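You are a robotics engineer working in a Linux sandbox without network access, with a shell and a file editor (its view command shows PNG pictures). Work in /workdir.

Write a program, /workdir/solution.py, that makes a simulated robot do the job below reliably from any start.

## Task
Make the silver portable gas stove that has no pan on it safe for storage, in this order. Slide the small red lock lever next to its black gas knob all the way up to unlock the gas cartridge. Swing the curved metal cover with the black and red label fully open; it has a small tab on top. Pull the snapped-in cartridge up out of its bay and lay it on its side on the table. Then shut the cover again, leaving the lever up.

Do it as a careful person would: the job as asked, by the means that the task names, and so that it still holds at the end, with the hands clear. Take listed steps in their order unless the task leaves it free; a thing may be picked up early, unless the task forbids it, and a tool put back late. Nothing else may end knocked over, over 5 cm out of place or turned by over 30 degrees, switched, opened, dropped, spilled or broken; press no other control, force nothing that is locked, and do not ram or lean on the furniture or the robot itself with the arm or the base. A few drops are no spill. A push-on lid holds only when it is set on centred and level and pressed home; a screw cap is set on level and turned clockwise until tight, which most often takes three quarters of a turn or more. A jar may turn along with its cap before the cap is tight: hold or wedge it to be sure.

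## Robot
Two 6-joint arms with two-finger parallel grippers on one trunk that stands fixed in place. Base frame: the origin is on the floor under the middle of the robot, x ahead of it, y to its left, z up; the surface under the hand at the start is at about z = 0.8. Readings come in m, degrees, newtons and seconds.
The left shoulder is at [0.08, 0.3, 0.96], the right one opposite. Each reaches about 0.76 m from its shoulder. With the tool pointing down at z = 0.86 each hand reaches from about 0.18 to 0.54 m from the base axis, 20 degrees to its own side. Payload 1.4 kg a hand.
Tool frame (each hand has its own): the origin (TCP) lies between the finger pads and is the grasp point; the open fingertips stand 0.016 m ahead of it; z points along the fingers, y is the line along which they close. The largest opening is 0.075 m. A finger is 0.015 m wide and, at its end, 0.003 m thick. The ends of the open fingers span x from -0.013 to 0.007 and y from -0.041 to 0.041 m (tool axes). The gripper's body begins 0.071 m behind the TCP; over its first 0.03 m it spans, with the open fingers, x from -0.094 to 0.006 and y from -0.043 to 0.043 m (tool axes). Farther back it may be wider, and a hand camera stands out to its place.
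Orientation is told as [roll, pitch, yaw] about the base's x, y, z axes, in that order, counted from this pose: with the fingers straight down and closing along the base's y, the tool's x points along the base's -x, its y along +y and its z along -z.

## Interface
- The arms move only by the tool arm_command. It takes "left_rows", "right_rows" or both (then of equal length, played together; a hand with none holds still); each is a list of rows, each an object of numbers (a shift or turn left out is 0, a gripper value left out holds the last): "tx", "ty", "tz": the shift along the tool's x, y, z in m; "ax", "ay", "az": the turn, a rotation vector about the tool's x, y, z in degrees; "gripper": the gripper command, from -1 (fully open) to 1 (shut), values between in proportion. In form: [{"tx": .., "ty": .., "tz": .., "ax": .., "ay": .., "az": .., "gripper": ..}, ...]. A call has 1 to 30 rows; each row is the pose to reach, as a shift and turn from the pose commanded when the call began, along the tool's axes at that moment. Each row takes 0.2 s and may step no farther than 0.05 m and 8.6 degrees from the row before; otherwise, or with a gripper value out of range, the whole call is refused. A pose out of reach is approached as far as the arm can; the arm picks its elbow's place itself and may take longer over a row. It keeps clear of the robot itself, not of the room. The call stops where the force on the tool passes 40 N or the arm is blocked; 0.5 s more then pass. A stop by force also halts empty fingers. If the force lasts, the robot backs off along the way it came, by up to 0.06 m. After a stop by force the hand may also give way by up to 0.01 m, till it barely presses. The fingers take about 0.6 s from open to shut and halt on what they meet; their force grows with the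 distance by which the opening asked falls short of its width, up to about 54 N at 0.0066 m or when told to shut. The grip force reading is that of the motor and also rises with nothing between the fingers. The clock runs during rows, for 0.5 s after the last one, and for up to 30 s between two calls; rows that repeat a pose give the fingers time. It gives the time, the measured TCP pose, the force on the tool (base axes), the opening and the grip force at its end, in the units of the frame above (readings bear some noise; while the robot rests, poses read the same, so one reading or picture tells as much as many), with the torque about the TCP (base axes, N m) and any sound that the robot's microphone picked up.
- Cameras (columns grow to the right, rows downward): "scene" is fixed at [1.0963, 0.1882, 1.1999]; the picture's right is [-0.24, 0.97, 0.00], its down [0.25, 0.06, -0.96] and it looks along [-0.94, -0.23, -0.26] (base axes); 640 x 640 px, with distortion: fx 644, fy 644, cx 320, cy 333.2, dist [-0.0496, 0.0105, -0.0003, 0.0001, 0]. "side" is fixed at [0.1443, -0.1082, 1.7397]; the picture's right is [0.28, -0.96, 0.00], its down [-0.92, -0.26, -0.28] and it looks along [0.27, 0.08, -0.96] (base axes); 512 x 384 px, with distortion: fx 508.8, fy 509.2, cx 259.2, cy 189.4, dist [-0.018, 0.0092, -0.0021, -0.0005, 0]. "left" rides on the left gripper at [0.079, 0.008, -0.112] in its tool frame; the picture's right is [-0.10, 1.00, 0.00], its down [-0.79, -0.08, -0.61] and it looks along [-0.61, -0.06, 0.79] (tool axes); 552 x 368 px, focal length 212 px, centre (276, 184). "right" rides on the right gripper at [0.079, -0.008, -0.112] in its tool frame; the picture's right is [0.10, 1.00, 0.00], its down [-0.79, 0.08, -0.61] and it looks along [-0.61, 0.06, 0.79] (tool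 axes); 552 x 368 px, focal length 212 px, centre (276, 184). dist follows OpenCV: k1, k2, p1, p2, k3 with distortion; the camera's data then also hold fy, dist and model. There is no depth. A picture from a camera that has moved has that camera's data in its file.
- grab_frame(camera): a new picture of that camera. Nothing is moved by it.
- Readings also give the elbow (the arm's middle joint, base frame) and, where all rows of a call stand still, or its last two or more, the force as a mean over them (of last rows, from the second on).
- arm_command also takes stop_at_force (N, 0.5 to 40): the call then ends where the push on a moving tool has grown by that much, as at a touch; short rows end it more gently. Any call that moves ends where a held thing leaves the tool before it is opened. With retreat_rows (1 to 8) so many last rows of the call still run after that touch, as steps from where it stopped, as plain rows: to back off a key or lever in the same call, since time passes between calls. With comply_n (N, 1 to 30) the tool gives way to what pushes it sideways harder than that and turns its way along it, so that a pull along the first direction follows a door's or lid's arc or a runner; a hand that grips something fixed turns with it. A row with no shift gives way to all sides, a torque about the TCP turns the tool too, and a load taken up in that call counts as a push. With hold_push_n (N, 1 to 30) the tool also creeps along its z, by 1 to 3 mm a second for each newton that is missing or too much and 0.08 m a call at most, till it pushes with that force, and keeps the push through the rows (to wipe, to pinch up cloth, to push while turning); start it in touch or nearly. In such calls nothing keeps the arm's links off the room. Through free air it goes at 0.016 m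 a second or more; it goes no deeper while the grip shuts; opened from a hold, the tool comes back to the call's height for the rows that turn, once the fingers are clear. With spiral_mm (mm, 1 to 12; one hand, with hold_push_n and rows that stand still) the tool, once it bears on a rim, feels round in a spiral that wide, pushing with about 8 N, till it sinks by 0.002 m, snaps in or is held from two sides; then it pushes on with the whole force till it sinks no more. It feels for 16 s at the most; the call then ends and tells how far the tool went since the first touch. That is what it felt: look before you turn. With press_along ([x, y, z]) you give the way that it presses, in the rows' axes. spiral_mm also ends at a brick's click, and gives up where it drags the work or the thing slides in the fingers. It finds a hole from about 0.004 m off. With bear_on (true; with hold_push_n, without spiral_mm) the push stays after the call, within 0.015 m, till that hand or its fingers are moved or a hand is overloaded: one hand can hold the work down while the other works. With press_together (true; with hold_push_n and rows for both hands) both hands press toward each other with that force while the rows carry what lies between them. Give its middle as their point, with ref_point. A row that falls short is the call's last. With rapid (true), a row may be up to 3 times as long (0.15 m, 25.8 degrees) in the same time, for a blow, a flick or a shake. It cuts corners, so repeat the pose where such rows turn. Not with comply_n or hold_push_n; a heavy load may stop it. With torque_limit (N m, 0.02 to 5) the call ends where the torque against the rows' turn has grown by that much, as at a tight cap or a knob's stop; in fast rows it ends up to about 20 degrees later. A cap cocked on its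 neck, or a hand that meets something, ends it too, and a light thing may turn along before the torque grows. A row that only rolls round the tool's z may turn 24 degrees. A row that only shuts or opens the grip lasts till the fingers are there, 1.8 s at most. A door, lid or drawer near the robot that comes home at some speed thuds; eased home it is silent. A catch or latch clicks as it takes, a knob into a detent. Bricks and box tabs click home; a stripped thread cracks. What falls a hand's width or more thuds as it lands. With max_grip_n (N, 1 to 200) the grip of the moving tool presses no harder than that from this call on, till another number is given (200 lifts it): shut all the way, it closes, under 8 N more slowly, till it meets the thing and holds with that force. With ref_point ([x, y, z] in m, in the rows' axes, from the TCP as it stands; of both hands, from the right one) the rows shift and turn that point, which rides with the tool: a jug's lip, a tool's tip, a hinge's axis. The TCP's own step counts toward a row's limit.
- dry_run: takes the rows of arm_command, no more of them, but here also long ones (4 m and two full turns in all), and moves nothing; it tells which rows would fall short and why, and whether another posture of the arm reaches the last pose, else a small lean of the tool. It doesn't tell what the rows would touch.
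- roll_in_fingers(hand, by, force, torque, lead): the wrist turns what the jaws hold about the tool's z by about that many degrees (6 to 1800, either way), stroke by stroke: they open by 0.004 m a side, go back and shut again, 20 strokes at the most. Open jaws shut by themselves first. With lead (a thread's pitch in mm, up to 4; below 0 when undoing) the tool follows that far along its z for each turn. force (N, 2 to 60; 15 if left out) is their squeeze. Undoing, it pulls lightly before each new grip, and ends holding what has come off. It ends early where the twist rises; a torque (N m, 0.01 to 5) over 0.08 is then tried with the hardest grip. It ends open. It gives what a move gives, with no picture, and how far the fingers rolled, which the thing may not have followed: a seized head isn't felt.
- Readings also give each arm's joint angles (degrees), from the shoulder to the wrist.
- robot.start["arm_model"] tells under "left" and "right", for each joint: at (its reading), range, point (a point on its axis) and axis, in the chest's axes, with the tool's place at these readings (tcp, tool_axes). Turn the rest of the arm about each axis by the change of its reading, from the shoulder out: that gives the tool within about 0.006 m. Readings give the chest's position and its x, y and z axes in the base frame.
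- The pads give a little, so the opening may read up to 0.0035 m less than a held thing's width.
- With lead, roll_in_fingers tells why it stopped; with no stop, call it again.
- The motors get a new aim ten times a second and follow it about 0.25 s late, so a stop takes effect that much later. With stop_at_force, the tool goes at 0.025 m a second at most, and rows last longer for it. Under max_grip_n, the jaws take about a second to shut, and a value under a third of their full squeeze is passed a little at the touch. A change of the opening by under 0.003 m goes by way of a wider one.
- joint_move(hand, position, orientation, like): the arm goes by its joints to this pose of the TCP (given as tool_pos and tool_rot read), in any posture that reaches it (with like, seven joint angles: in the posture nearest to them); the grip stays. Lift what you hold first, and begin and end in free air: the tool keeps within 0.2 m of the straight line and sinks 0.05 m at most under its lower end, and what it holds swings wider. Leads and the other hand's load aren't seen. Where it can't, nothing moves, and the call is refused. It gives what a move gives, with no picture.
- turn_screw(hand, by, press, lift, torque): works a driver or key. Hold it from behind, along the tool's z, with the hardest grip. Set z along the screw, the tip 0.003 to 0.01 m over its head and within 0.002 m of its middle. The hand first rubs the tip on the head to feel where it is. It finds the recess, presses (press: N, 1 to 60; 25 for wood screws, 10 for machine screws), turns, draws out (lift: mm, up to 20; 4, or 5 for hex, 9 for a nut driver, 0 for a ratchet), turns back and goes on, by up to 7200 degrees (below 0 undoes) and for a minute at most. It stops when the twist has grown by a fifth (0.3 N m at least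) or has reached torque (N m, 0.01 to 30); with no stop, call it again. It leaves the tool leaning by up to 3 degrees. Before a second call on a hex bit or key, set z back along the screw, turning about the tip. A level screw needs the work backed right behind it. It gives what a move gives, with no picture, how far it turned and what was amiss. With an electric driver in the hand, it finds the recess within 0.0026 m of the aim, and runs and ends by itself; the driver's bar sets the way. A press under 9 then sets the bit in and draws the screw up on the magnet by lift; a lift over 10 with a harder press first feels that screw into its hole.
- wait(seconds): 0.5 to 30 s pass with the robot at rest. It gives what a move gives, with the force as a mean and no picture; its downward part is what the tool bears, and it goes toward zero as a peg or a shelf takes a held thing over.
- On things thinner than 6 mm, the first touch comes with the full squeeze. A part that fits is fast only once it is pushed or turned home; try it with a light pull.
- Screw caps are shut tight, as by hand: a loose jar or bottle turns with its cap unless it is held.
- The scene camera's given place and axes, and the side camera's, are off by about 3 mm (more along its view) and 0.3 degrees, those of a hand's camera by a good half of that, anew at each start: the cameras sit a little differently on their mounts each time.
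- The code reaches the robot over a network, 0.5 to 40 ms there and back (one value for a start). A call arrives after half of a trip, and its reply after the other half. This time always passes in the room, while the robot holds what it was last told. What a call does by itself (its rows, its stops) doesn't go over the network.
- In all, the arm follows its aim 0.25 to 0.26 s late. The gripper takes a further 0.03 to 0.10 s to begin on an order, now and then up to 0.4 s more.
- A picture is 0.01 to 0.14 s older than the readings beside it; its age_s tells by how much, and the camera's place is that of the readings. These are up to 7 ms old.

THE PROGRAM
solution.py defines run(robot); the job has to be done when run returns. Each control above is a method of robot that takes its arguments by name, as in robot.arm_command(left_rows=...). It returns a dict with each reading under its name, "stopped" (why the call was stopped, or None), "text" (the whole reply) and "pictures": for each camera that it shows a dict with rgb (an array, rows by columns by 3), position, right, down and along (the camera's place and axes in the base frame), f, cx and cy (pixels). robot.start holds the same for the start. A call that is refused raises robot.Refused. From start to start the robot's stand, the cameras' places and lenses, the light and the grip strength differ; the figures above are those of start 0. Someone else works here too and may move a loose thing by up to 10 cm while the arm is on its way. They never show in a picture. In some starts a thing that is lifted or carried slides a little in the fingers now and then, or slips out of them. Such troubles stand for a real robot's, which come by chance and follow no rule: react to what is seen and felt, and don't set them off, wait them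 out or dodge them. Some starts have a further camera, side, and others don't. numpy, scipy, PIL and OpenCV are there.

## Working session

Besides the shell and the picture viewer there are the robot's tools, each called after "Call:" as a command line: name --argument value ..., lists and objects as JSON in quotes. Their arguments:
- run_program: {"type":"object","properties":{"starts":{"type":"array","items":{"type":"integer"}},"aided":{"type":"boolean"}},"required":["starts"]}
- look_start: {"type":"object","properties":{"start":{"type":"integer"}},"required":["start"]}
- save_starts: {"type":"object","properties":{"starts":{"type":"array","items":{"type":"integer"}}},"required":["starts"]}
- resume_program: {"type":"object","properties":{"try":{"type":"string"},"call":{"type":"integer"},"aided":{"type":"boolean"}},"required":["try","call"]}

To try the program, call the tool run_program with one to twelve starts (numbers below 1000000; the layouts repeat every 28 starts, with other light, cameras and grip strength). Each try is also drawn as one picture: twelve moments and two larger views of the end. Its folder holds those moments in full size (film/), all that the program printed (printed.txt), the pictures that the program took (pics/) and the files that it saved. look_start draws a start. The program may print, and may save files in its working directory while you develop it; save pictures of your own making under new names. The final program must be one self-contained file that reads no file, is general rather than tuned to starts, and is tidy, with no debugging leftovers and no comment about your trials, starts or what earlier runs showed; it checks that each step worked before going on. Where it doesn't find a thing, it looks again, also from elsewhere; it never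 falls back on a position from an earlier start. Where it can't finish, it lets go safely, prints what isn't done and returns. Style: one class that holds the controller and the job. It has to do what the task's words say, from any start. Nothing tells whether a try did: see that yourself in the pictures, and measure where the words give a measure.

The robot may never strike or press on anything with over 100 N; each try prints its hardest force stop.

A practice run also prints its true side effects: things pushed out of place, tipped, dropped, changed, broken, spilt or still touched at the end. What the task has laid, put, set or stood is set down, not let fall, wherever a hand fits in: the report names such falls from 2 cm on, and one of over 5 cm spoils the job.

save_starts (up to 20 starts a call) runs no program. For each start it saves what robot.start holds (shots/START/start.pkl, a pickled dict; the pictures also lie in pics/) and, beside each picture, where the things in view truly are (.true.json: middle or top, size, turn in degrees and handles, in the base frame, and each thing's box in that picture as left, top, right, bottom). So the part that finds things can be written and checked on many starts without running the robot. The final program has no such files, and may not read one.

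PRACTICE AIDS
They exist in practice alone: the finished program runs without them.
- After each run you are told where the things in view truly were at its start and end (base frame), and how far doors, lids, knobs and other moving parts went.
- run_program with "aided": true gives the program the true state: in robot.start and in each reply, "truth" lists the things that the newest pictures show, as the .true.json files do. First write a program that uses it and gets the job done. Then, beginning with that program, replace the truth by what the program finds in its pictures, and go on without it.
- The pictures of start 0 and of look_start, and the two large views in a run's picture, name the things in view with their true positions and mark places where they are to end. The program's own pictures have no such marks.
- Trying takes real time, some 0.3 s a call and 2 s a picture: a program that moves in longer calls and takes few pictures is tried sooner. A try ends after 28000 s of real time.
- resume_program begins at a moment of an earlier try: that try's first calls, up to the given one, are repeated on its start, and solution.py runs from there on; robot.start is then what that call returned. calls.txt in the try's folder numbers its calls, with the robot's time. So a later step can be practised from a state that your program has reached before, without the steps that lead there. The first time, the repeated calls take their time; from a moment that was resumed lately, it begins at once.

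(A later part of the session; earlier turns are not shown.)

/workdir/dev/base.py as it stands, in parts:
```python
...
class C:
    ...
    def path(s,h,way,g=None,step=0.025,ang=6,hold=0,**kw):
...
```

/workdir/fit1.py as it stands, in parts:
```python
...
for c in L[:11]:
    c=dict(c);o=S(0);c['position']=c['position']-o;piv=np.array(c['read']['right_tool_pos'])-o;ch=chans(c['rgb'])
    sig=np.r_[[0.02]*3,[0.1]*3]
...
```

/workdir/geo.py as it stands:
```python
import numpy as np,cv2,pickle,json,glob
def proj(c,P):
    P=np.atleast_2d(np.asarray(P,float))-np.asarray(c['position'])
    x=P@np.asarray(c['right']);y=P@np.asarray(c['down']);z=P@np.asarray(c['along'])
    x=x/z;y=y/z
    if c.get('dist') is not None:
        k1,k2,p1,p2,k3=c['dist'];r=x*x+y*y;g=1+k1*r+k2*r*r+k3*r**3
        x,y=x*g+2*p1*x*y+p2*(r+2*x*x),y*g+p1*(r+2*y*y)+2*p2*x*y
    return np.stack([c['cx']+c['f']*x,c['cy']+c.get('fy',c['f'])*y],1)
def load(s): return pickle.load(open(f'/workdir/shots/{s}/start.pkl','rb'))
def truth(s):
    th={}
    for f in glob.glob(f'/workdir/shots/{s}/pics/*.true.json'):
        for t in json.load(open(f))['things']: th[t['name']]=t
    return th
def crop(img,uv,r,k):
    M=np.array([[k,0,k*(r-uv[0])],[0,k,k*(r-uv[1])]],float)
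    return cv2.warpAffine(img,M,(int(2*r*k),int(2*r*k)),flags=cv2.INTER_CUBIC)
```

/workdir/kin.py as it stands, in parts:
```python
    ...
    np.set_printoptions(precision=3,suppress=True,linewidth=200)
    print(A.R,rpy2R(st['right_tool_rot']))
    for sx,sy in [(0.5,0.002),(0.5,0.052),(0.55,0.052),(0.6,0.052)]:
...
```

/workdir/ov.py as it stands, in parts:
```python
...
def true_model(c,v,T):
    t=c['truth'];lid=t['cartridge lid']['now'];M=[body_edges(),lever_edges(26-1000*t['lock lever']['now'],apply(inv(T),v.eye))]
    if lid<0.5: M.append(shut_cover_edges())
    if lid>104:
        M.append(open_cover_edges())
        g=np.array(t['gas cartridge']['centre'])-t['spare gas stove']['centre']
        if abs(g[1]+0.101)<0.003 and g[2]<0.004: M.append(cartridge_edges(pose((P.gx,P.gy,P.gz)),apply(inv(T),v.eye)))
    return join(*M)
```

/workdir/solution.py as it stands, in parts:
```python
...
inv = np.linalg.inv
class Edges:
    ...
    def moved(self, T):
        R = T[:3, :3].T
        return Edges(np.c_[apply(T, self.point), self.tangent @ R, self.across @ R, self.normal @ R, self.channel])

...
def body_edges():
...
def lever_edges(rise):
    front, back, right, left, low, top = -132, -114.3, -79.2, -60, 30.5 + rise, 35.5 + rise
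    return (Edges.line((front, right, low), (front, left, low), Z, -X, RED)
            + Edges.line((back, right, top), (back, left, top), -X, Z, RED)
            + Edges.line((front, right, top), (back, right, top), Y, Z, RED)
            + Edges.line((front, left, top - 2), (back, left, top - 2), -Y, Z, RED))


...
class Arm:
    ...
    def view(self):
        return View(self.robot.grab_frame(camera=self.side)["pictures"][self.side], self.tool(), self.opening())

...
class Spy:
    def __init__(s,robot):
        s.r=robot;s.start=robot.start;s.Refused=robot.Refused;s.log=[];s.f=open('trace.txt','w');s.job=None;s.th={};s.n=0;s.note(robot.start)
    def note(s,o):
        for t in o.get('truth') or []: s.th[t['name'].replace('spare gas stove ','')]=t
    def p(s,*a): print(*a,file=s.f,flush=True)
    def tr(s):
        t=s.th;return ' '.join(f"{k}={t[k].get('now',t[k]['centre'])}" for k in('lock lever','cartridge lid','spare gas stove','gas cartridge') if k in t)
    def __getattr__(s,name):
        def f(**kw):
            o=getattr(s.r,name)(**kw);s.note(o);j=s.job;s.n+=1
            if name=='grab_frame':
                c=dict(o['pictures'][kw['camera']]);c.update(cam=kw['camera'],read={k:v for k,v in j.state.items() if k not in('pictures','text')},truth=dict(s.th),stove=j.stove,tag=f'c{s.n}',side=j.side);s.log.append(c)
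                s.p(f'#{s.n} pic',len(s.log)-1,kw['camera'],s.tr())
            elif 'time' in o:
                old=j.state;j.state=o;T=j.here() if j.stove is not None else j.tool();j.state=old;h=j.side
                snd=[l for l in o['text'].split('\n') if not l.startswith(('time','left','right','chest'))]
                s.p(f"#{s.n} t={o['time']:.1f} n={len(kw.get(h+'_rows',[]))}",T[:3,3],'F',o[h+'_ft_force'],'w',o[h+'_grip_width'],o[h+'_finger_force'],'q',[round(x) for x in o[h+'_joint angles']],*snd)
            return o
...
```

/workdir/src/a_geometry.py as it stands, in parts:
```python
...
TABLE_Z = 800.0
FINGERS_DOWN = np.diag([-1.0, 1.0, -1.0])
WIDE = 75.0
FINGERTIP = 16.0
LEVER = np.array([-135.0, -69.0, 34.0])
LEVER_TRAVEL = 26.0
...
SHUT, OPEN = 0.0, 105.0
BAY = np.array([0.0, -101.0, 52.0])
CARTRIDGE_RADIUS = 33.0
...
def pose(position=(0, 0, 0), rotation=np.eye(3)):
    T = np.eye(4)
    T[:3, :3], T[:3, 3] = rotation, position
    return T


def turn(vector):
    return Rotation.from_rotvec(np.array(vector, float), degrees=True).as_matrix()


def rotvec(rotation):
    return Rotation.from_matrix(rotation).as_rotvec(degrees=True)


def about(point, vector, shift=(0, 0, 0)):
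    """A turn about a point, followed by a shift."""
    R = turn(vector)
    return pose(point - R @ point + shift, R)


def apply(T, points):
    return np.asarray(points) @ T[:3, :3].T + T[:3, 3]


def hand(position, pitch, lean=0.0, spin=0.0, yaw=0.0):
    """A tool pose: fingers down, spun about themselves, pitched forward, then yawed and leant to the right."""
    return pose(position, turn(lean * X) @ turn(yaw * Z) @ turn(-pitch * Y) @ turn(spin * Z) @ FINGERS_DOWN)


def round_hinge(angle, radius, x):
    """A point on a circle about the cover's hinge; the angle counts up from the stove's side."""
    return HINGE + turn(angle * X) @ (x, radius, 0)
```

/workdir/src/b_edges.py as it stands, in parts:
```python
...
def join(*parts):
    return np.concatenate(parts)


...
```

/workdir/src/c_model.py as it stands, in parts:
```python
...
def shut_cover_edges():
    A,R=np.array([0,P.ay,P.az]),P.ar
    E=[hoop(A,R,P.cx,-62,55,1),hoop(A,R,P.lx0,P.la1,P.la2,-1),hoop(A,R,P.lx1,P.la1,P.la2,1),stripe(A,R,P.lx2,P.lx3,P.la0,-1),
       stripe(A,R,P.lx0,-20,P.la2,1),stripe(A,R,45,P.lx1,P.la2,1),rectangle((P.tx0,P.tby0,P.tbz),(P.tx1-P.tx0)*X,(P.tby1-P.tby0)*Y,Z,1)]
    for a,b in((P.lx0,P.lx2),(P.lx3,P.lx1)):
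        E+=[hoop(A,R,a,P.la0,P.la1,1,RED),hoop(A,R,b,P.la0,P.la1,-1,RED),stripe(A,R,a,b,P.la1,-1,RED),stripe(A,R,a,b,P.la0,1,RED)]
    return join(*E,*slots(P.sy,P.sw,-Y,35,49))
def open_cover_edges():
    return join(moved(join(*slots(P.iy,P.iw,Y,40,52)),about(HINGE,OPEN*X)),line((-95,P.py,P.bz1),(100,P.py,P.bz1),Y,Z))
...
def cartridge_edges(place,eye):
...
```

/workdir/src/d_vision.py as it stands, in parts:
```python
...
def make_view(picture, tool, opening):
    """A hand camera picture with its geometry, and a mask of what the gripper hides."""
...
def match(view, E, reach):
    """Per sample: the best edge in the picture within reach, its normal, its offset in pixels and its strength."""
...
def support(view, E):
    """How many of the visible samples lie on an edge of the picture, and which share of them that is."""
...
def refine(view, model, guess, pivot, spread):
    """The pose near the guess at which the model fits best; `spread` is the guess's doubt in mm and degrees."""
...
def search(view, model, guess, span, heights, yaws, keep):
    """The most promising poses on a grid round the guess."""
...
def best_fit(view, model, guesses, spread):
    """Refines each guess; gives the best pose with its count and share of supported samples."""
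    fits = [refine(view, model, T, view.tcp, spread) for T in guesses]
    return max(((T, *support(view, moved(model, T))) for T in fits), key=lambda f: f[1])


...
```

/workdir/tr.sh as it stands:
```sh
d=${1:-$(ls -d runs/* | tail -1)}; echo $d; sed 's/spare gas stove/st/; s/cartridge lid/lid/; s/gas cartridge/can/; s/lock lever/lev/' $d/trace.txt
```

View /workdir/view/ov.png

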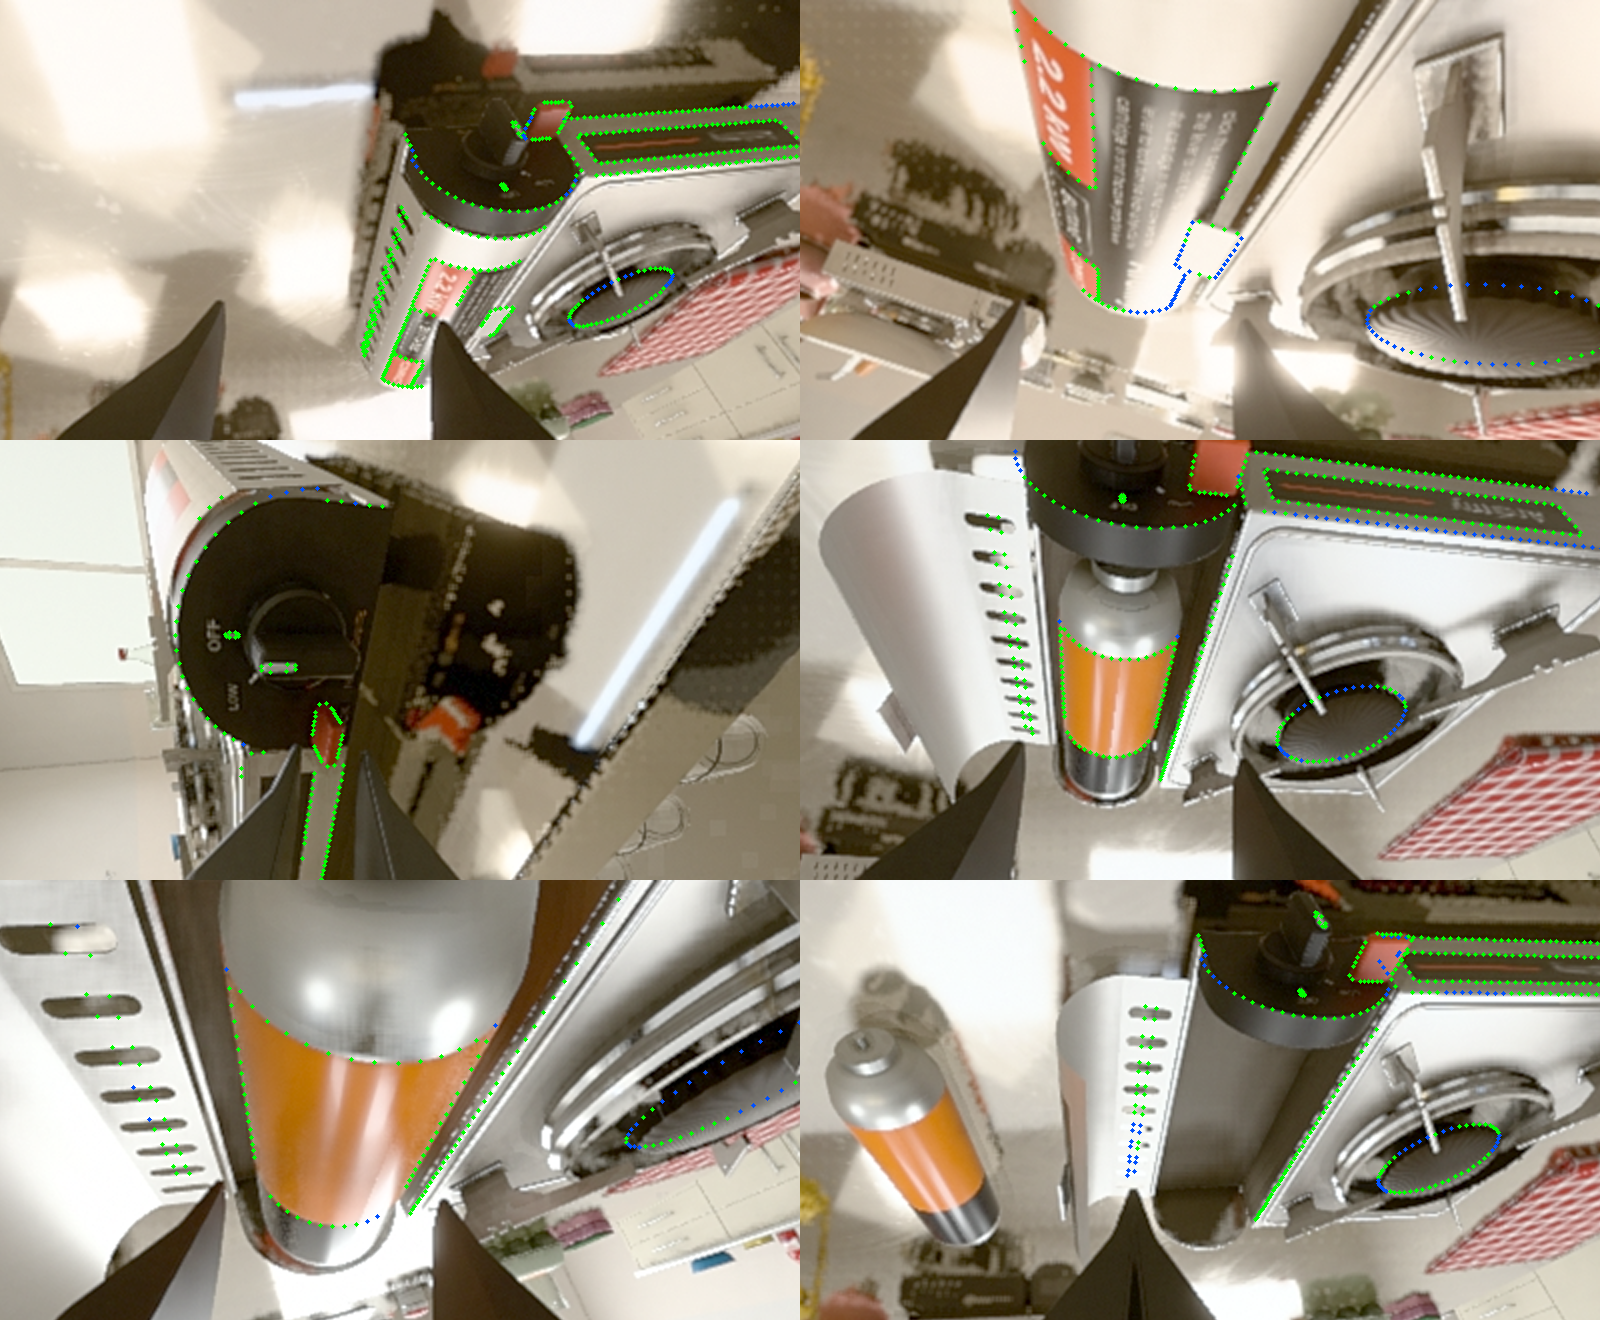

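```bash
cd /workdir && cat >> src/d_vision.py <<'EOF'
def lever_rise(view, stove):
    """The height of the lever above its locked place at which its outline fits best."""
    def misfit(rise):
        E = moved(lever_edges(rise, apply(inv(stove), view.eye)), stove)
        _, _, offset, strength = match(view, E, 3)
        return np.where(strength > 0.08, np.minimum(offset ** 2, 4), 4).mean()

    return min(np.arange(0, LEVER_TRAVEL + 0.1, 0.5), key=misfit)


EOF
sed -i 's/^BAY = .*/BAY = np.array([-3.0, -101.0, 52.0])/' src/a_geometry.py
cat > src/e_job.py <<'EOF'
# ---------------------------------------------------------------- the robot and its job

BODY = body_edges()
COVER = {SHUT: shut_cover_edges(), OPEN: open_cover_edges(), None: BODY[:0]}
LOOKOUTS = (hand((400, -90, 1025), 17), hand((330, -60, 1030), 28, yaw=15), hand((400, -230, 1030), 20),
            hand((440, -20, 990), 35), hand((300, -150, 1040), 12))


class StoveJob:
    def __init__(self, robot):
        self.robot = robot
        self.state = robot.start
        self.aim = self.tool()
        self.sounds = []
        self.stove = None
        self.rise = 0.0
        self.cover = SHUT
        self.in_bay = True

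    # ------------------------------------------------------------ moving

    def tool(self):
        R = Rotation.from_euler("xyz", self.state["right_tool_rot"], degrees=True).as_matrix()
        return pose(1000 * np.array(self.state["right_tool_pos"]), R @ FINGERS_DOWN)

    def opening(self):
        return 1000 * self.state["right_grip_width"]

    def here(self):
        """The tool's pose in the stove frame."""
        return inv(self.stove) @ self.tool()

    def play(self, aims, opening=None, **options):
        """Sends base-frame poses as rows; false if the robot stopped on the way."""
        for first in range(0, len(aims), 30):
            rows = []
            for T in aims[first:first + 30]:
                step = inv(self.aim) @ T
                row = dict(zip(("tx", "ty", "tz", "ax", "ay", "az"), np.r_[step[:3, 3] / 1000, rotvec(step[:3, :3])].tolist()))
                rows.append(row if opening is None else dict(row, gripper=1 - 2 * opening / WIDE))
            self.state = self.robot.arm_command(right_rows=rows, **options)
            self.sounds += [text for text in self.state["text"].splitlines() if text.startswith("heard")]
            if self.state["stopped"]:
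                self.aim = self.tool()
                return False
            self.aim = T
        return True

    def travel(self, *targets, step=25.0, **options):
        """Goes through base-frame poses on straight lines, by `step` mm a row."""
        aims, last = [], self.aim
        for T in targets:
            shift, twist = (T - last)[:3, 3], rotvec(T[:3, :3] @ last[:3, :3].T)
            count = int(max(norm(shift) / step, norm(twist) / min(7, 0.6 * step))) + 1
            aims += [pose(last[:3, 3] + shift * k / count, turn(twist * k / count) @ last[:3, :3]) for k in range(1, count + 1)]
            last = T
        return self.play(aims, **options)

    def move(self, *targets, **options):
        """Goes through stove-frame poses."""
        return self.travel(*(self.stove @ T for T in targets), **options)

    def shift(self, vector, **options):
        """Shifts the command along the stove's axes."""
        return self.travel(pose(self.stove[:3, :3] @ vector) @ self.aim, **options)

    def nudge(self, target, gain=1.0, **options):
        """Goes to a stove-frame pose, allowing for how far the soft arm now trails its command."""
        now, wanted = self.tool(), self.stove @ target
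        lead = self.aim[:3, 3] + gain * (wanted - now)[:3, 3] - wanted[:3, 3]
        twist = gain * rotvec(wanted[:3, :3] @ now[:3, :3].T)
        return self.travel(pose(wanted[:3, 3] + np.clip(lead, -25, 25), turn(twist) @ self.aim[:3, :3]), **options)

    def settle(self, target, tolerance=1.5, tries=3):
        for _ in range(tries):
            if norm((self.here() - target)[:3, 3]) > tolerance:
                self.nudge(target, 0.8)

    def grip(self, opening, force=200):
        return self.play([self.aim], opening=opening, max_grip_n=force)

    def heard(self, sound):
        return any(sound in text for text in self.sounds)

    def reaches(self, target):
        """Whether the arm gets to a stove-frame pose with a bent elbow and no joint at its stop."""
        arm = self.robot.start["arm_model"]["right"]
        joints = [k for k, axis in enumerate(arm["axis"]) if any(axis)]
        at, limits, axes = (np.array(arm[name])[joints] for name in ("at", "range", "axis"))
        chest = np.array(self.robot.start["chest position"])
        points = 1000 * (chest + arm["point"])[joints]
        home = pose(1000 * (chest + arm["tcp"]), np.transpose(arm["tool_axes"]))
        low, high = limits[:, 0] + (4, 4, 40, 4, 4, 4), limits[:, 1] - 4

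        def miss(angles):
            T = inv(self.stove @ target)
            for point, axis, angle in zip(points, axes, angles - at):
                T = T @ about(point, angle * axis)
            T = T @ home
            return np.r_[T[:3, 3], 3 * rotvec(T[:3, :3])]

        return least_squares(miss, np.clip(at, low, high), bounds=(low, high), x_scale=100, max_nfev=25).cost < 1

    def least_pitch(self, pose_at, lowest, highest):
        """The pitch nearest to fingers-down at which the arm reaches pose_at(pitch)."""
        return next((pitch for pitch in range(lowest, highest, 3) if self.reaches(pose_at(pitch))), highest)

    # ------------------------------------------------------------ looking

    def view(self):
        return make_view(self.robot.grab_frame(camera="right")["pictures"]["right"], self.tool(), self.opening())

    def outline(self, view):
        """The stove's edges in the state in which it was last seen."""
        eye = apply(inv(self.stove), view.eye)
        parts = [BODY, COVER[self.cover], lever_edges(self.rise, eye)]
        if self.cover == OPEN and self.in_bay:
            parts.append(cartridge_edges(pose(BAY), eye))
        return join(*parts)

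    def glance(self):
        """Fits the stove anew from where the hand is; raises LookupError if it is not where it was."""
        view = self.view()
        stove, count, share = track(view, self.outline(view), self.stove)
        if count < 40 or share < 0.5:
            raise LookupError("the stove is not where it was")
        self.stove = stove
        return view

    def overview(self):
        place = (-150, -135, 215)
        return hand(place, self.least_pitch(lambda pitch: hand(place, pitch), 15, 45))

    def find_stove(self):
        """Brings the hand over the stove's front, wherever it now stands, and gives the view from there."""
        lookouts = list(LOOKOUTS)
        for _ in range(2 * len(LOOKOUTS)):
            if self.stove is not None:
                self.move(self.overview(), opening=WIDE)
            elif lookouts:
                self.travel(lookouts.pop(0), opening=WIDE)
            else:
                break
            view = self.view()
            guesses = search(view, BODY, pose((550, 30, TABLE_Z)), np.arange(-222, 223, 6), [0], range(-30, 31, 6), 8)
            stove, count, share = track(view, BODY, best_fit(view, BODY, guesses, (20, 4))[0])
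            self.stove = stove if count > 100 and share > 0.65 else None
            if self.stove is not None and norm((self.here() - self.overview())[:3, 3]) < 70:
                return view
        raise RuntimeError("the stove was not found")

    def survey(self):
        """Reads off the state of the cover, the lever and the bay."""
        view = self.find_stove()
        self.cover, best = None, 0.6
        for angle in (SHUT, OPEN):
            stove = refine(view, join(BODY, COVER[angle]), self.stove, view.tcp, (5, 1.5))
            share = min(support(view, moved(part, stove))[1] for part in (BODY, COVER[angle]))
            if share > best:
                self.cover, best, self.stove = angle, share, stove
        self.rise = lever_rise(view, self.stove)
        if self.cover == OPEN:
            self.in_bay = support(view, cartridge_edges(self.stove @ pose(BAY), view.eye))[1] > 0.5

    # ------------------------------------------------------------ the steps

    def raise_lever(self):
        """Pinches the lever from the front, one finger over and one under it, and lifts until it clicks."""
        def pinch(offset):
            return hand(LEVER + self.rise * Z + offset, 70, spin=90, yaw=5)

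        gate = hand((-175, -70, 130), 45, spin=60)
        self.move(gate, pinch((-45, 0, 35)), opening=20)
        self.glance()
        self.nudge(pinch((-26, 0, 3)), step=15)
        self.rise = lever_rise(self.glance(), self.stove)
        self.settle(pinch((-24, 0, 2)))
        self.nudge(pinch((0, 0, 0)), step=6)
        self.glance()
        self.settle(pinch((0, 0, 0)), 2, 2)
        self.grip(0, force=10)
        if 4 < self.opening() < 16:
            self.sounds, top = [], self.here()[2, 3] + LEVER_TRAVEL - self.rise
            for _ in range(14):
                if self.heard("click") or self.here()[2, 3] > top + 6 or not self.shift(5 * Z):
                    break
            self.shift(3 * Z)
            self.shift(-10 * Z)
        self.grip(20)
        self.shift((-35, 0, 8), step=10)
        self.move(gate)

    def open_cover(self):
        """Lifts the cover by its tab with one fingertip, then pushes it over from inside."""
        def left_tip(point, lean, pitch):
            return hand(point, pitch, lean) @ pose((0, -WIDE / 2, -FINGERTIP))

        pitch = self.least_pitch(lambda pitch: left_tip((5, -46, 100), -15, pitch), 30, 62)
        self.move(left_tip((-90, -46, 160), -15, pitch), opening=WIDE)
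        self.glance()
        if self.cover == SHUT:
            self.nudge(left_tip((0, -44, 112), -15, pitch))
            self.glance()
            beside = left_tip((8, -46, 77), -15, pitch)
            self.nudge(beside, step=10)
            self.settle(beside, 2, 2)
            for angle in range(0, 49, 8):
                self.nudge(left_tip(round_hinge(29 + angle, 100.5, 8), -15 + 0.35 * angle, pitch), step=8)
        self.move(left_tip((8, -70, 140), 0, pitch), step=15)
        tips = pose((0, 0, -FINGERTIP))
        self.move(hand((8, -65, 140), pitch) @ tips, opening=0, max_grip_n=10)
        self.move(*(hand(round_hinge(angle, radius, 8), pitch) @ tips for angle, radius in ((43, 112), (58, 88), (75, 85), (90, 85), (105, 85), (122, 85))), step=10)
        self.move(hand((-10, -175, 160), pitch) @ tips)

    def move_cartridge(self):
        """Pulls the cartridge out of its bay, carries it over the open cover and sets it down."""
        lean = 20
        pitch = self.least_pitch(lambda pitch: hand((5, -101, 85), pitch, lean), 20, 50)
        grasp = hand(BAY + (17 - 1.5 * max(pitch - 28, 0)) * X, pitch, lean) @ pose((0, -1, -2))
        out = turn(lean * X) @ Z
        self.move(pose(90 * out - 50 * X) @ grasp, opening=WIDE)
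        self.glance()
        self.nudge(pose(42 * out) @ grasp, step=15)
        self.glance()
        self.settle(pose(35 * out) @ grasp, 2, 2)
        self.nudge(pose(15 * out) @ grasp, step=8)
        self.nudge(grasp, step=6)
        self.settle(grasp, 3, 1)
        self.grip(0)
        if self.holds():
            self.shift((3, 0, 25), step=6)
            for height in (25, 45, 65):
                self.nudge(pose((3, 0, height)) @ grasp, step=10)
            self.nudge(hand((-15, -130, 152), pitch, 15), step=15)
            self.nudge(hand((-15, -260, 152), pitch, 5))
            self.move(hand((0, -330, 130), pitch), hand((0, -330, 65), pitch))
            self.set_down()
        self.grip(WIDE)
        self.shift(70 * Z, step=10)

    def holds(self):
        return self.opening() > 1.6 * CARTRIDGE_RADIUS

    def set_down(self):
        """Lowers the load until the arm stays behind its command, then takes the push off again."""
        free, pressed = (self.tool() - self.aim)[2, 3], 0
        for _ in range(12):
            self.shift(-8 * Z, step=5)
            lag = (self.tool() - self.aim)[2, 3]
            pressed = lag - free
            if pressed > 15 or not self.holds():
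                break
        self.shift(max(pressed - 4, 0) * Z)

    def shut_cover(self):
        """Pushes the cover over from outside and presses its tab home."""
        def tips(point, lean, pitch):
            return hand(point, pitch, lean) @ pose((0, 0, -FINGERTIP))

        pitch = self.least_pitch(lambda pitch: tips((8, -70, 95), 12, pitch), 25, 60)
        self.move(tips((-100, -190, 170), 10, 25), opening=0, max_grip_n=10)
        self.glance()
        self.move(tips((8, -258, 140), 20, pitch))
        self.nudge(tips((8, -255, 87), 20, pitch), step=12)
        for angle, radius, lean in ((138, 92, 20), (115, 92, 20), (92, 92, 20), (72, 95, 17), (55, 97, 14), (43, 98, 12), (33, 98, 12)):
            self.nudge(tips(round_hinge(angle, radius, 8), lean, pitch), step=8)
        self.move(tips((0, -75, 140), 12, pitch), step=15)

    def next_step(self):
        if self.rise < LEVER_TRAVEL - 5:
            return self.raise_lever
        if self.in_bay:
            return self.move_cartridge if self.cover == OPEN else self.open_cover
        return None if self.cover == SHUT else self.shut_cover

    def back_off(self):
        """Draws the hand back along its fingers and up, clear of the stove."""
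        self.travel(pose(60 * Z) @ self.aim @ pose(-30 * Z))

    def work(self):
        for _ in range(12):
            self.survey()
            step = self.next_step()
            if step is None:
                return
            try:
                step()
            except LookupError:
                self.back_off()


def run(robot):
    StoveJob(robot).work()
EOF
cat > src/z_debug.py <<'EOF'


import pickle,time
np.set_printoptions(precision=1,suppress=True,linewidth=200)
class Spy:
    def __init__(s,robot):
        s.r=robot;s.start=robot.start;s.Refused=robot.Refused;s.log=[];s.f=open('trace.txt','w');s.job=None;s.th={};s.n=0;s.note(robot.start);s.step=''
    def note(s,o):
        for t in o.get('truth') or []: s.th[t['name'].replace('spare gas stove ','')]=t
    def p(s,*a): print(*a,file=s.f,flush=True)
    def tr(s):
        t=s.th;return ' '.join(f"{n}={t[k].get('now',t[k]['centre'])}" for n,k in(('lev','lock lever'),('lid','cartridge lid'),('knob','gas knob'),('st','spare gas stove'),('can','gas cartridge')) if k in t)
    def __getattr__(s,name):
        def f(**kw):
            o=getattr(s.r,name)(**kw);s.note(o);j=s.job;s.n+=1
            if name=='grab_frame':
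                c=dict(o['pictures'][kw['camera']]);c.update(cam=kw['camera'],read={k:v for k,v in j.state.items() if k not in('pictures','text')},truth=dict(s.th),stove=j.stove,tag=f'c{s.n}',side='right',step=s.step,
                    belief={k:getattr(j,k,None) for k in('rise','cover','in_bay','cartridge')});s.log.append(c)
                s.p(f'#{s.n} pic',len(s.log)-1,kw['camera'],s.tr())
            elif 'time' in o:
                old=j.state;j.state=o;T=j.here() if j.stove is not None else j.tool();j.state=old;h='right'
                snd=[l for l in o['text'].split('\n') if not l.startswith(('time','left','right','chest'))]
                s.p(f"#{s.n} t={o['time']:.1f} n={len(kw.get(h+'_rows',[]))}",T[:3,3],'F',o[h+'_ft_force'],'w',o[h+'_grip_width'],'q',[round(x) for x in o[h+'_joint angles']],*snd)
            return o
        return f
    def save(s): pickle.dump(s.log,open('log.pkl','wb'))
def run(robot):
    global track
    s=Spy(robot);j=StoveJob(s);s.job=j
    if robot.start['time']>0:
        T=j.tool();j.state=s.joint_move(hand='right',position=list(robot.start['right_tool_pos']),orientation=list(robot.start['right_tool_rot']));j.aim=T
        exec(RESUME)
    tr0=track
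    def track(view,model,guess):
        f=tr0(view,model,guess);s.p('  track',f[1],round(f[2],2),'d',apply(inv(f[0]),view.tcp)-apply(inv(guess),view.tcp),'at',apply(inv(f[0]),view.tcp),'rot',rotvec(f[0][:3,:3]));return f
    def wrap(name):
        g=getattr(j,name)
        def f(*a,**k):
            if name!='survey': s.p('==',name)
            s.step=name
            try: return g(*a,**k)
            except Exception as e: s.p('!!',name,repr(e));raise
            finally:
                if name=='survey': c=getattr(j,'cartridge',None);s.p('  survey rise',j.rise,'cover',j.cover,'bay',getattr(j,'in_bay',None),None if c is None else (c[:3,3],c[:3,0].round(2).tolist()))
        f.__name__=name;setattr(j,name,f)
    for n in('survey','raise_lever','open_cover','move_cartridge','shut_cover','set_down','back_off'): wrap(n)
    try: j.work()
    finally: s.save()
RESUME=''
EOF
cat > build.sh <<'EOF'
cd /workdir; cat src/a_*.py src/b_*.py src/c_*.py src/d_*.py src/e_*.py > solution.py; [ "$1" = final ] || cat src/z_debug.py >> solution.py; python3 -c "import solution"
EOF
sh build.sh; python3 - <<'EOF'
import sys,time;sys.path.insert(0,'/workdir')
from solution import *
import geo,types
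r=types.SimpleNamespace(start=geo.load(0));j=StoveJob(r)
for S in((500,2),(500,52),(550,52),(600,52)):
    j.stove=pose((*S,800));t=time.time()
    print(S,j.least_pitch(lambda p:hand((-150,-135,215),p),15,45),j.least_pitch(lambda p:hand((5,-46,100),p,-15)@pose((0,-37.5,-16)),30,62),j.least_pitch(lambda p:hand((5,-101,85),p,20),20,50),j.reaches(hand((-180,-69,69),70,spin=90,yaw=5)),j.reaches(hand((-160,-69,37),70,spin=90,yaw=5)),time.time()-t)
j.stove=np.eye(4);print([j.reaches(T) for T in LOOKOUTS])
EOF
```

```text
(500, 2) 15 30 20 True True 0.09023046493530273
(500, 52) 15 30 20 True True 0.07167434692382812
(550, 52) 15 39 20 True True 0.11822366714477539
(600, 52) 18 48 29 True True 0.26598238945007324
[np.True_, np.True_, np.True_, np.True_, np.True_]
```

Call:
run_program --starts '[8,9,10]' --aided true

```text
start 8: the program ran to its end; ended at 107 s after 85 calls; force stops 0; side effects: none; picture: runs/013_start8/film.png
truly, at the start (base frame, m): spare gas stove lock lever middle [0.376, -0.067, 0.832], slid to 0.026 (shut 0.0, open 0.026); spare gas stove cartridge lid middle [0.506, -0.11, 0.873], turned to -0.0 degrees (shut 0.0, open 105.0); spare gas stove middle [0.5, 0.002, 0.849], turned -90.0 degrees; spare gas stove gas knob middle [0.377, -0.104, 0.847], turned to -0.0 degrees (shut 0.0, open -150.0); gas cartridge middle [0.51, -0.099, 0.852], turned -90.0 degrees; tea towel middle [0.75, 0.468, 0.803], its own corners [[0.934, 0.385, 0.801], [0.932, 0.389, 0.803], [0.926, 0.387, 0.804], [0.921, 0.386, 0.806]], 27% lying open; steel bowl middle [0.64, -0.645, 0.83], turned 90.0 degrees
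truly, at the end (base frame, m): spare gas stove lock lever middle [0.375, -0.067, 0.858], slid to 0.0 (shut 0.0, open 0.026); spare gas stove cartridge lid middle [0.505, -0.111, 0.873], turned to -0.0 degrees (shut 0.0, open 105.0); spare gas stove middle [0.499, 0.001, 0.849], turned -90.0 degrees; spare gas stove gas knob middle [0.375, -0.104, 0.847], turned to -0.0 degrees (shut 0.0, open -150.0); gas cartridge middle [0.491, -0.33, 0.833], turned -91.0 degrees; tea towel middle [0.75, 0.468, 0.803], its own corners [[0.934, 0.385, 0.801], [0.932, 0.389, 0.803], [0.926, 0.387, 0.804], [0.921, 0.386, 0.806]], 27% lying open
truly, parts that move: spare gas stove lock lever slides from 0 (shut) to 26 (open) mm: 26 at the start, -0 to 26 on the way, 0 at the end; spare gas stove cartridge lid turns from 0 (shut) to 105 (open) degrees: -0 at the start, -0 to 105 on the way, -0 at the end; spare gas stove gas knob turns from 0 (shut) to -150 (open) degrees: -0 at the start, -0 to -0 on the way, -0 at the end

start 9: the program ran to its end; ended at 111 s after 88 calls; force stops 0; side effects: none; picture: runs/013_start9/film.png
truly, at the start (base frame, m): spare gas stove lock lever middle [0.476, -0.017, 0.832], slid to 0.026 (shut 0.0, open 0.026); spare gas stove cartridge lid middle [0.606, -0.06, 0.873], turned to -0.0 degrees (shut 0.0, open 105.0); spare gas stove middle [0.6, 0.052, 0.849], turned -90.0 degrees; spare gas stove gas knob middle [0.477, -0.054, 0.847], turned to -0.0 degrees (shut 0.0, open -150.0); gas cartridge middle [0.61, -0.049, 0.852], turned -90.0 degrees
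truly, at the end (base frame, m): spare gas stove lock lever middle [0.475, -0.026, 0.858], slid to 0.0 (shut 0.0, open 0.026); spare gas stove cartridge lid middle [0.605, -0.07, 0.873], turned to -0.0 degrees (shut 0.0, open 105.0); spare gas stove middle [0.599, 0.043, 0.849], turned -90.0 degrees; spare gas stove gas knob middle [0.475, -0.063, 0.847], turned to -0.0 degrees (shut 0.0, open -150.0); gas cartridge middle [0.597, -0.278, 0.833], turned -91.0 degrees
truly, parts that move: spare gas stove lock lever slides from 0 (shut) to 26 (open) mm: 26 at the start, 0 to 26 on the way, 0 at the end; spare gas stove cartridge lid turns from 0 (shut) to 105 (open) degrees: -0 at the start, -0 to 105 on the way, -0 at the end; spare gas stove gas knob turns from 0 (shut) to -150 (open) degrees: -0 at the start, -0 to -0 on the way, -0 at the end

start 10: the program ran to its end; ended at 106 s after 84 calls; force stops 0; side effects: none; picture: runs/013_start10/film.png
truly, at the start (base frame, m): spare gas stove lock lever middle [0.376, -0.017, 0.832], slid to 0.026 (shut 0.0, open 0.026); spare gas stove cartridge lid middle [0.506, -0.06, 0.873], turned to -0.0 degrees (shut 0.0, open 105.0); spare gas stove middle [0.5, 0.052, 0.849], turned -90.0 degrees; spare gas stove gas knob middle [0.377, -0.054, 0.847], turned to -0.0 degrees (shut 0.0, open -150.0); gas cartridge middle [0.51, -0.049, 0.852], turned -90.0 degrees; steel bowl middle [0.64, -0.595, 0.83], turned 90.0 degrees; tea towel middle [0.75, 0.518, 0.803], its own corners [[0.934, 0.435, 0.801], [0.932, 0.439, 0.803], [0.926, 0.437, 0.804], [0.921, 0.436, 0.806]], 27% lying open
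truly, at the end (base frame, m): spare gas stove lock lever middle [0.374, -0.017, 0.858], slid to 0.0 (shut 0.0, open 0.026); spare gas stove cartridge lid middle [0.504, -0.061, 0.873], turned to -0.0 degrees (shut 0.0, open 105.0); spare gas stove middle [0.499, 0.051, 0.849], turned -91.0 degrees; spare gas stove gas knob middle [0.375, -0.054, 0.847], turned to -0.0 degrees (shut 0.0, open -150.0); gas cartridge middle [0.482, -0.273, 0.833], turned -91.0 degrees; tea towel middle [0.75, 0.518, 0.803], its own corners [[0.934, 0.435, 0.801], [0.932, 0.439, 0.803], [0.926, 0.437, 0.804], [0.921, 0.436, 0.806]], 27% lying open
truly, parts that move: spare gas stove lock lever slides from 0 (shut) to 26 (open) mm: 26 at the start, -0 to 26 on the way, 0 at the end; spare gas stove cartridge lid turns from 0 (shut) to 105 (open) degrees: -0 at the start, -0 to 105 on the way, -0 at the end; spare gas stove gas knob turns from 0 (shut) to -150 (open) degrees: -0 at the start, -0 to -0 on the way, -0 at the end
```

```bash
cd /workdir && echo 'd=${1:-$(ls -d runs/* | tail -1)}; echo $d; sed "s/ q \[[^]]*\]//; s/ right / /" $d/trace.txt | cut -c1-190' > tr.sh; sh tr.sh runs/013_start9
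```

```text
runs/013_start9
#1 t=2.8 n=11 [ 402.1  -90.8 1025.9] F [-6.3, -5.3, -4.6] w 0.0748
#2 pic 0 lev=0.026 lid=-0.0 knob=-0.0 st=[0.6, 0.052, 0.849] can=[0.61, -0.049, 0.852]
  track 217 0.93 d [-5.3  2.7  3.9] at [-203.5 -135.1  231.9] rot [ 0.4  3.1 -0.2]
  survey rise 0.5 cover 0.0 bay True None
== raise_lever
#3 t=8.0 n=16 [-178.8  -67.4   72.9] F [0.9, 0.2, 2.6] w 0.0202
#4 pic 1 lev=0.026 lid=-0.0 knob=-0.0 st=[0.6, 0.052, 0.849] can=[0.61, -0.049, 0.852]
  track 149 0.99 d [-12.5  -5.2   5.2] at [-191.3  -72.6   78.1] rot [0.1 1.5 0.1]
#5 t=9.7 n=4 [-163.1  -72.    36.7] F [-4.2, -2.0, 4.0] w 0.0202
#6 pic 2 lev=0.026 lid=-0.0 knob=-0.0 st=[0.6, 0.052, 0.849] can=[0.61, -0.049, 0.852]
  track 98 0.94 d [-3.6  0.7  0.6] at [-166.7  -71.3   37.3] rot [ 0.1  1.1 -0.4]
#7 t=10.9 n=1 [-162.   -69.2   35.2] F [-2.7, -2.3, 2.2] w 0.0202
#8 t=11.6 n=1 [-158.2  -69.3   35.3] F [-1.5, -0.7, 1.7] w 0.0202
#9 t=13.0 n=4 [-135.7  -66.6   38.1] F [-2.9, -2.2, 2.0] w 0.0202
#10 pic 3 lev=0.026 lid=-0.0 knob=-0.0 st=[0.6, 0.052, 0.849] can=[0.61, -0.049, 0.852]
  track 96 0.96 d [-0.4 -0.5 -0.7] at [-136.1  -67.1   37.4] rot [-0.   1.7 -0.6]
#11 t=14.1 n=1 [-135.2  -69.    34.5] F [-2.7, -3.0, 0.9] w 0.0202
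#12 t=16.2 n=1 [-133.5  -68.5   36.9] F [-1.2, 0.2, 1.9] w 0.0107
#13 t=16.9 n=1 [-133.3  -68.6   37.1] F [-0.9, 1.0, -1.0] w 0.0107
#14 t=17.6 n=1 [-133.4  -68.6   37.4] F [1.2, 1.8, -5.0] w 0.0107
#15 t=18.4 n=1 [-133.7  -68.9   37.4] F [1.5, 3.6, -6.0] w 0.0108
#16 t=19.1 n=1 [-134.   -68.5   38.4] F [4.0, 2.7, -6.6] w 0.0108
#17 t=19.8 n=1 [-134.   -69.    39.2] F [4.5, 4.7, -9.4] w 0.0112
#18 t=20.6 n=1 [-134.4  -68.8   47.8] F [2.0, 2.5, -4.7] w 0.0112
#19 t=21.3 n=1 [-134.2  -69.1   52.4] F [1.0, 3.0, -5.2] w 0.0112
#20 t=22.0 n=1 [-134.2  -69.2   57.2] F [1.9, 2.2, -5.7] w 0.0112
#21 t=23.0 n=1 [-134.8  -68.7   63.8] F [0.1, -0.5, -6.6] w 0.0111 heard: click
#22 t=23.7 n=1 [-134.2  -69.5   64. ] F [1.0, 1.8, -5.8] w 0.0111
#23 t=24.4 n=1 [-134.3  -69.4   63.5] F [-1.4, -0.4, 0.1] w 0.0111
#24 t=25.4 n=1 [-135.3  -69.9   62.2] F [-1.5, -1.0, 0.2] w 0.02
#25 t=26.7 n=4 [-164.6  -71.4   71. ] F [3.7, 2.9, -3.7] w 0.0199
#26 t=28.4 n=6 [-175.4  -72.4  122.1] F [-1.4, -0.7, -2.5] w 0.0199
#27 t=31.0 n=10 [-151.  -135.4  218.2] F [-10.0, -5.2, -5.0] w 0.0749
#28 pic 4 lev=0.0 lid=-0.0 knob=-0.0 st=[0.601, 0.052, 0.849] can=[0.61, -0.049, 0.852]
  track 236 0.9 d [-2.2  1.3  2.3] at [-142.3 -128.   214.2] rot [ 0.7  3.2 -0.6]
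  survey rise 25.5 cover 0.0 bay True None
== open_cover
#29 t=34.2 n=5 [-100.8  -80.7  179.6] F [2.4, 1.9, 1.1] w 0.0749
#30 pic 5 lev=0.0 lid=-0.0 knob=-0.0 st=[0.601, 0.052, 0.849] can=[0.61, -0.049, 0.852]
  track 246 0.79 d [-1.9 -2.5 -1.1] at [-102.8  -83.2  178.5] rot [ 0.1  2.3 -0.4]
#31 t=36.5 n=5 [-16.3 -74.7 135.9] F [8.9, 7.7, 2.0] w 0.0749
#32 pic 6 lev=0.0 lid=-0.0 knob=-0.0 st=[0.601, 0.052, 0.849] can=[0.61, -0.049, 0.852]
  track 105 0.71 d [-3.   0.4 -2.3] at [-19.3 -74.3 133.6] rot [ 1.   2.1 -0.5]
#33 t=38.3 n=4 [ -2.3 -80.7 103.3] F [0.8, 0.7, 3.6] w 0.0749
#34 t=39.0 n=1 [ -3.  -80.4  95.8] F [-2.2, -0.7, 0.8] w 0.0749
#35 t=40.0 n=2 [ -1.1 -91.   89.8] F [7.1, 6.6, 1.4] w 0.0749
#36 t=41.1 n=3 [  -3.7 -100.3  101.7] F [5.2, 4.8, 1.0] w 0.0749
#37 t=42.2 n=3 [  -5.  -116.7  116.7] F [10.2, 5.9, 0.8] w 0.0749
#38 t=43.2 n=2 [  -4.6 -127.5  122.3] F [6.1, 5.3, 0.4] w 0.0749
#39 t=44.1 n=2 [  -3.5 -138.8  126.4] F [4.8, 3.6, 0.2] w 0.0749
#40 t=45.0 n=2 [  -3.3 -151.7  134.8] F [7.4, 3.9, 0.8] w 0.0749
#41 t=46.0 n=2 [  -4.3 -166.1  135. ] F [8.4, 4.2, 1.6] w 0.0749
#42 t=47.5 n=5 [  -3.9 -109.8  155.3] F [-11.0, -6.6, -2.7] w 0.0749
#43 t=49.6 n=2 [ -2.5 -65.6 151.3] F [-7.2, -4.3, -3.0] w 0.0448
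#44 t=54.2 n=20 [  -4.5 -194.9  104.8] F [5.6, 3.2, 0.4] w 0.0
#45 t=55.3 n=3 [ -20.8 -177.4  160.5] F [-1.2, -0.5, -3.3] w 0.0
#46 t=57.1 n=6 [-147.1 -138.4  218.8] F [0.1, -0.7, -0.4] w 0.0751
#47 pic 7 lev=0.0 lid=105.0 knob=0.0 st=[0.601, 0.052, 0.849] can=[0.61, -0.049, 0.852]
  track 236 0.9 d [-11.8   0.9  13.9] at [-142.2 -139.4  221.1] rot [ 0.3  3.1 -0.6]
  survey rise 25.5 cover 105.0 bay True None
== move_cartridge
#48 t=60.3 n=6 [ -38.9 -131.3  146. ] F [-4.8, -0.9, -0.1] w 0.0751
#49 pic 8 lev=0.0 lid=105.0 knob=0.0 st=[0.601, 0.052, 0.849] can=[0.61, -0.049, 0.852]
  track 169 0.86 d [-5.4 -2.1 -1.6] at [ -44.3 -133.3  144.4] rot [ 0.9  2.4 -0.7]
#50 t=62.5 n=6 [  11.9 -118.1   91.5] F [-9.9, -3.1, -0.7] w 0.0751
#51 pic 9 lev=0.0 lid=105.0 knob=0.0 st=[0.601, 0.052, 0.849] can=[0.61, -0.049, 0.852]
  track 134 0.79 d [-2.6 -1.1 -3.4] at [   9.3 -119.2   88.1] rot [ 0.   2.4 -1. ]
#52 t=63.7 n=1 [  13.3 -116.8   85.8] F [-3.2, -1.4, -0.7] w 0.0751
#53 t=64.4 n=1 [  10.6 -117.    80.7] F [6.7, 2.4, -0.3] w 0.0751
#54 t=65.6 n=3 [  10.6 -108.8   67.3] F [2.6, 0.3, -0.7] w 0.0751
#55 t=66.7 n=3 [  13.7 -103.1   62.4] F [-4.3, -2.7, 1.5] w 0.0751
#56 t=67.7 n=1 [  10.9 -101.5   51.5] F [-15.5, -6.9, -0.5] w 0.0751
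#57 t=69.2 n=1 [ 11.1 -99.5  51.6] F [-0.7, -1.3, 0.7] w 0.0653
#58 t=70.7 n=5 [   2.2 -102.9   37.4] F [10.0, 3.9, -4.9] w 0.0653
#59 t=72.0 n=4 [  14.3 -100.8   58.8] F [3.3, 0.9, -8.0] w 0.0653
#60 t=73.2 n=3 [  16.2 -101.7  111.6] F [-5.0, -1.6, -0.2] w 0.0654 heard: pop
#61 t=73.9 n=1 [  15.3 -102.4  105.7] F [-6.0, -2.3, -2.1] w 0.0654
#62 t=75.4 n=5 [ -15.1 -130.8  135.4] F [7.9, 3.1, -2.4] w 0.0654
#63 t=77.2 n=6 [ -19.8 -196.4  142.7] F [-10.0, 6.9, -5.5] w 0.0654
#64 t=79.1 n=7 [ -10.  -330.1   46.9] F [0.0, 0.5, 0.4] w 0.0654
== set_down
#65 t=80.0 n=2 [  -8.2 -329.    38.2] F [3.8, 1.1, -1.4] w 0.0654
#66 t=81.0 n=2 [  -6.3 -329.1   30.9] F [0.5, 0.3, -0.4] w 0.0654
#67 t=81.9 n=2 [  -5.  -330.2   30.2] F [0.9, 0.3, 2.4] w 0.0654
#68 t=82.8 n=2 [  -1.2 -329.1   29.8] F [0.1, 0.4, 3.5] w 0.0654
#69 t=83.8 n=2 [   2.1 -328.6   29.4] F [-2.0, 0.9, 5.3] w 0.0653
#70 t=84.5 n=1 [   2.  -329.1   30. ] F [-0.8, 0.3, -1.3] w 0.0653
#71 t=85.4 n=1 [   2.  -328.7   29.8] F [-0.6, -0.5, 0.2] w 0.075
#72 t=87.3 n=7 [  -1.5 -329.5   90.2] F [-1.4, 0.2, -3.4] w 0.075
#73 t=90.2 n=11 [-152.1 -135.2  197. ] F [-5.5, -4.3, -4.2] w 0.075
#74 pic 10 lev=0.0 lid=105.0 knob=-0.0 st=[0.599, 0.043, 0.849] can=[0.597, -0.278, 0.833]
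  track 241 0.92 d [-1.7  0.9  1.5] at [-144.9 -120.3  203.9] rot [ 0.3  2.9 -0.7]
  survey rise 25.5 cover 105.0 bay False None
== shut_cover
#75 t=93.3 n=4 [-108.6 -192.5  163.9] F [7.9, 3.7, 2.4] w 0.0512
#76 pic 11 lev=0.0 lid=105.0 knob=-0.0 st=[0.599, 0.043, 0.849] can=[0.597, -0.278, 0.833]
  track 300 0.85 d [-3.  -0.3 -0.9] at [-111.5 -192.9  163. ] rot [ 0.2  2.5 -1.1]
#77 t=96.1 n=6 [  -4.4 -263.2  143.5] F [0.9, 1.1, 0.5] w 0.0087
#78 t=97.4 n=4 [   2.6 -260.3  103. ] F [-0.4, 0.5, 0.5] w 0.001
#79 t=99.0 n=5 [  -2.1 -229.    99.6] F [-10.7, -3.6, -0.4] w 0.0009
#80 t=100.7 n=6 [   0.1 -193.1  124.4] F [-1.0, -2.0, 0.7] w 0.0009
#81 t=102.2 n=5 [  -1.5 -153.7  133.7] F [-6.0, -3.4, -1.3] w 0.001
#82 t=103.6 n=4 [  -1.9 -123.2  130.9] F [-1.4, -1.3, -0.4] w 0.001
#83 t=104.9 n=4 [ -2.  -97.4 116.9] F [-8.4, -5.0, -1.0] w 0.001 heard: thud
#84 t=106.0 n=3 [ -1.6 -81.5 110.2] F [-8.4, -3.9, -1.3] w 0.001
#85 t=107.2 n=3 [  0.4 -72.8 106.1] F [-6.7, -4.8, 2.5] w 0.0
#86 t=108.5 n=4 [ -8.2 -78.5 133.4] F [0.1, 0.4, -2.1] w 0.0
#87 t=110.7 n=7 [-152.7 -135.5  192.5] F [-5.4, -3.8, -2.9] w 0.0747
#88 pic 12 lev=0.0 lid=-0.0 knob=-0.0 st=[0.599, 0.043, 0.849] can=[0.597, -0.278, 0.833]
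  track 228 0.92 d [-0.9  0.3  0.9] at [-150.6 -134.1  194.7] rot [ 0.2  3.  -0.7]
  survey rise 26.0 cover 0.0 bay False None
```

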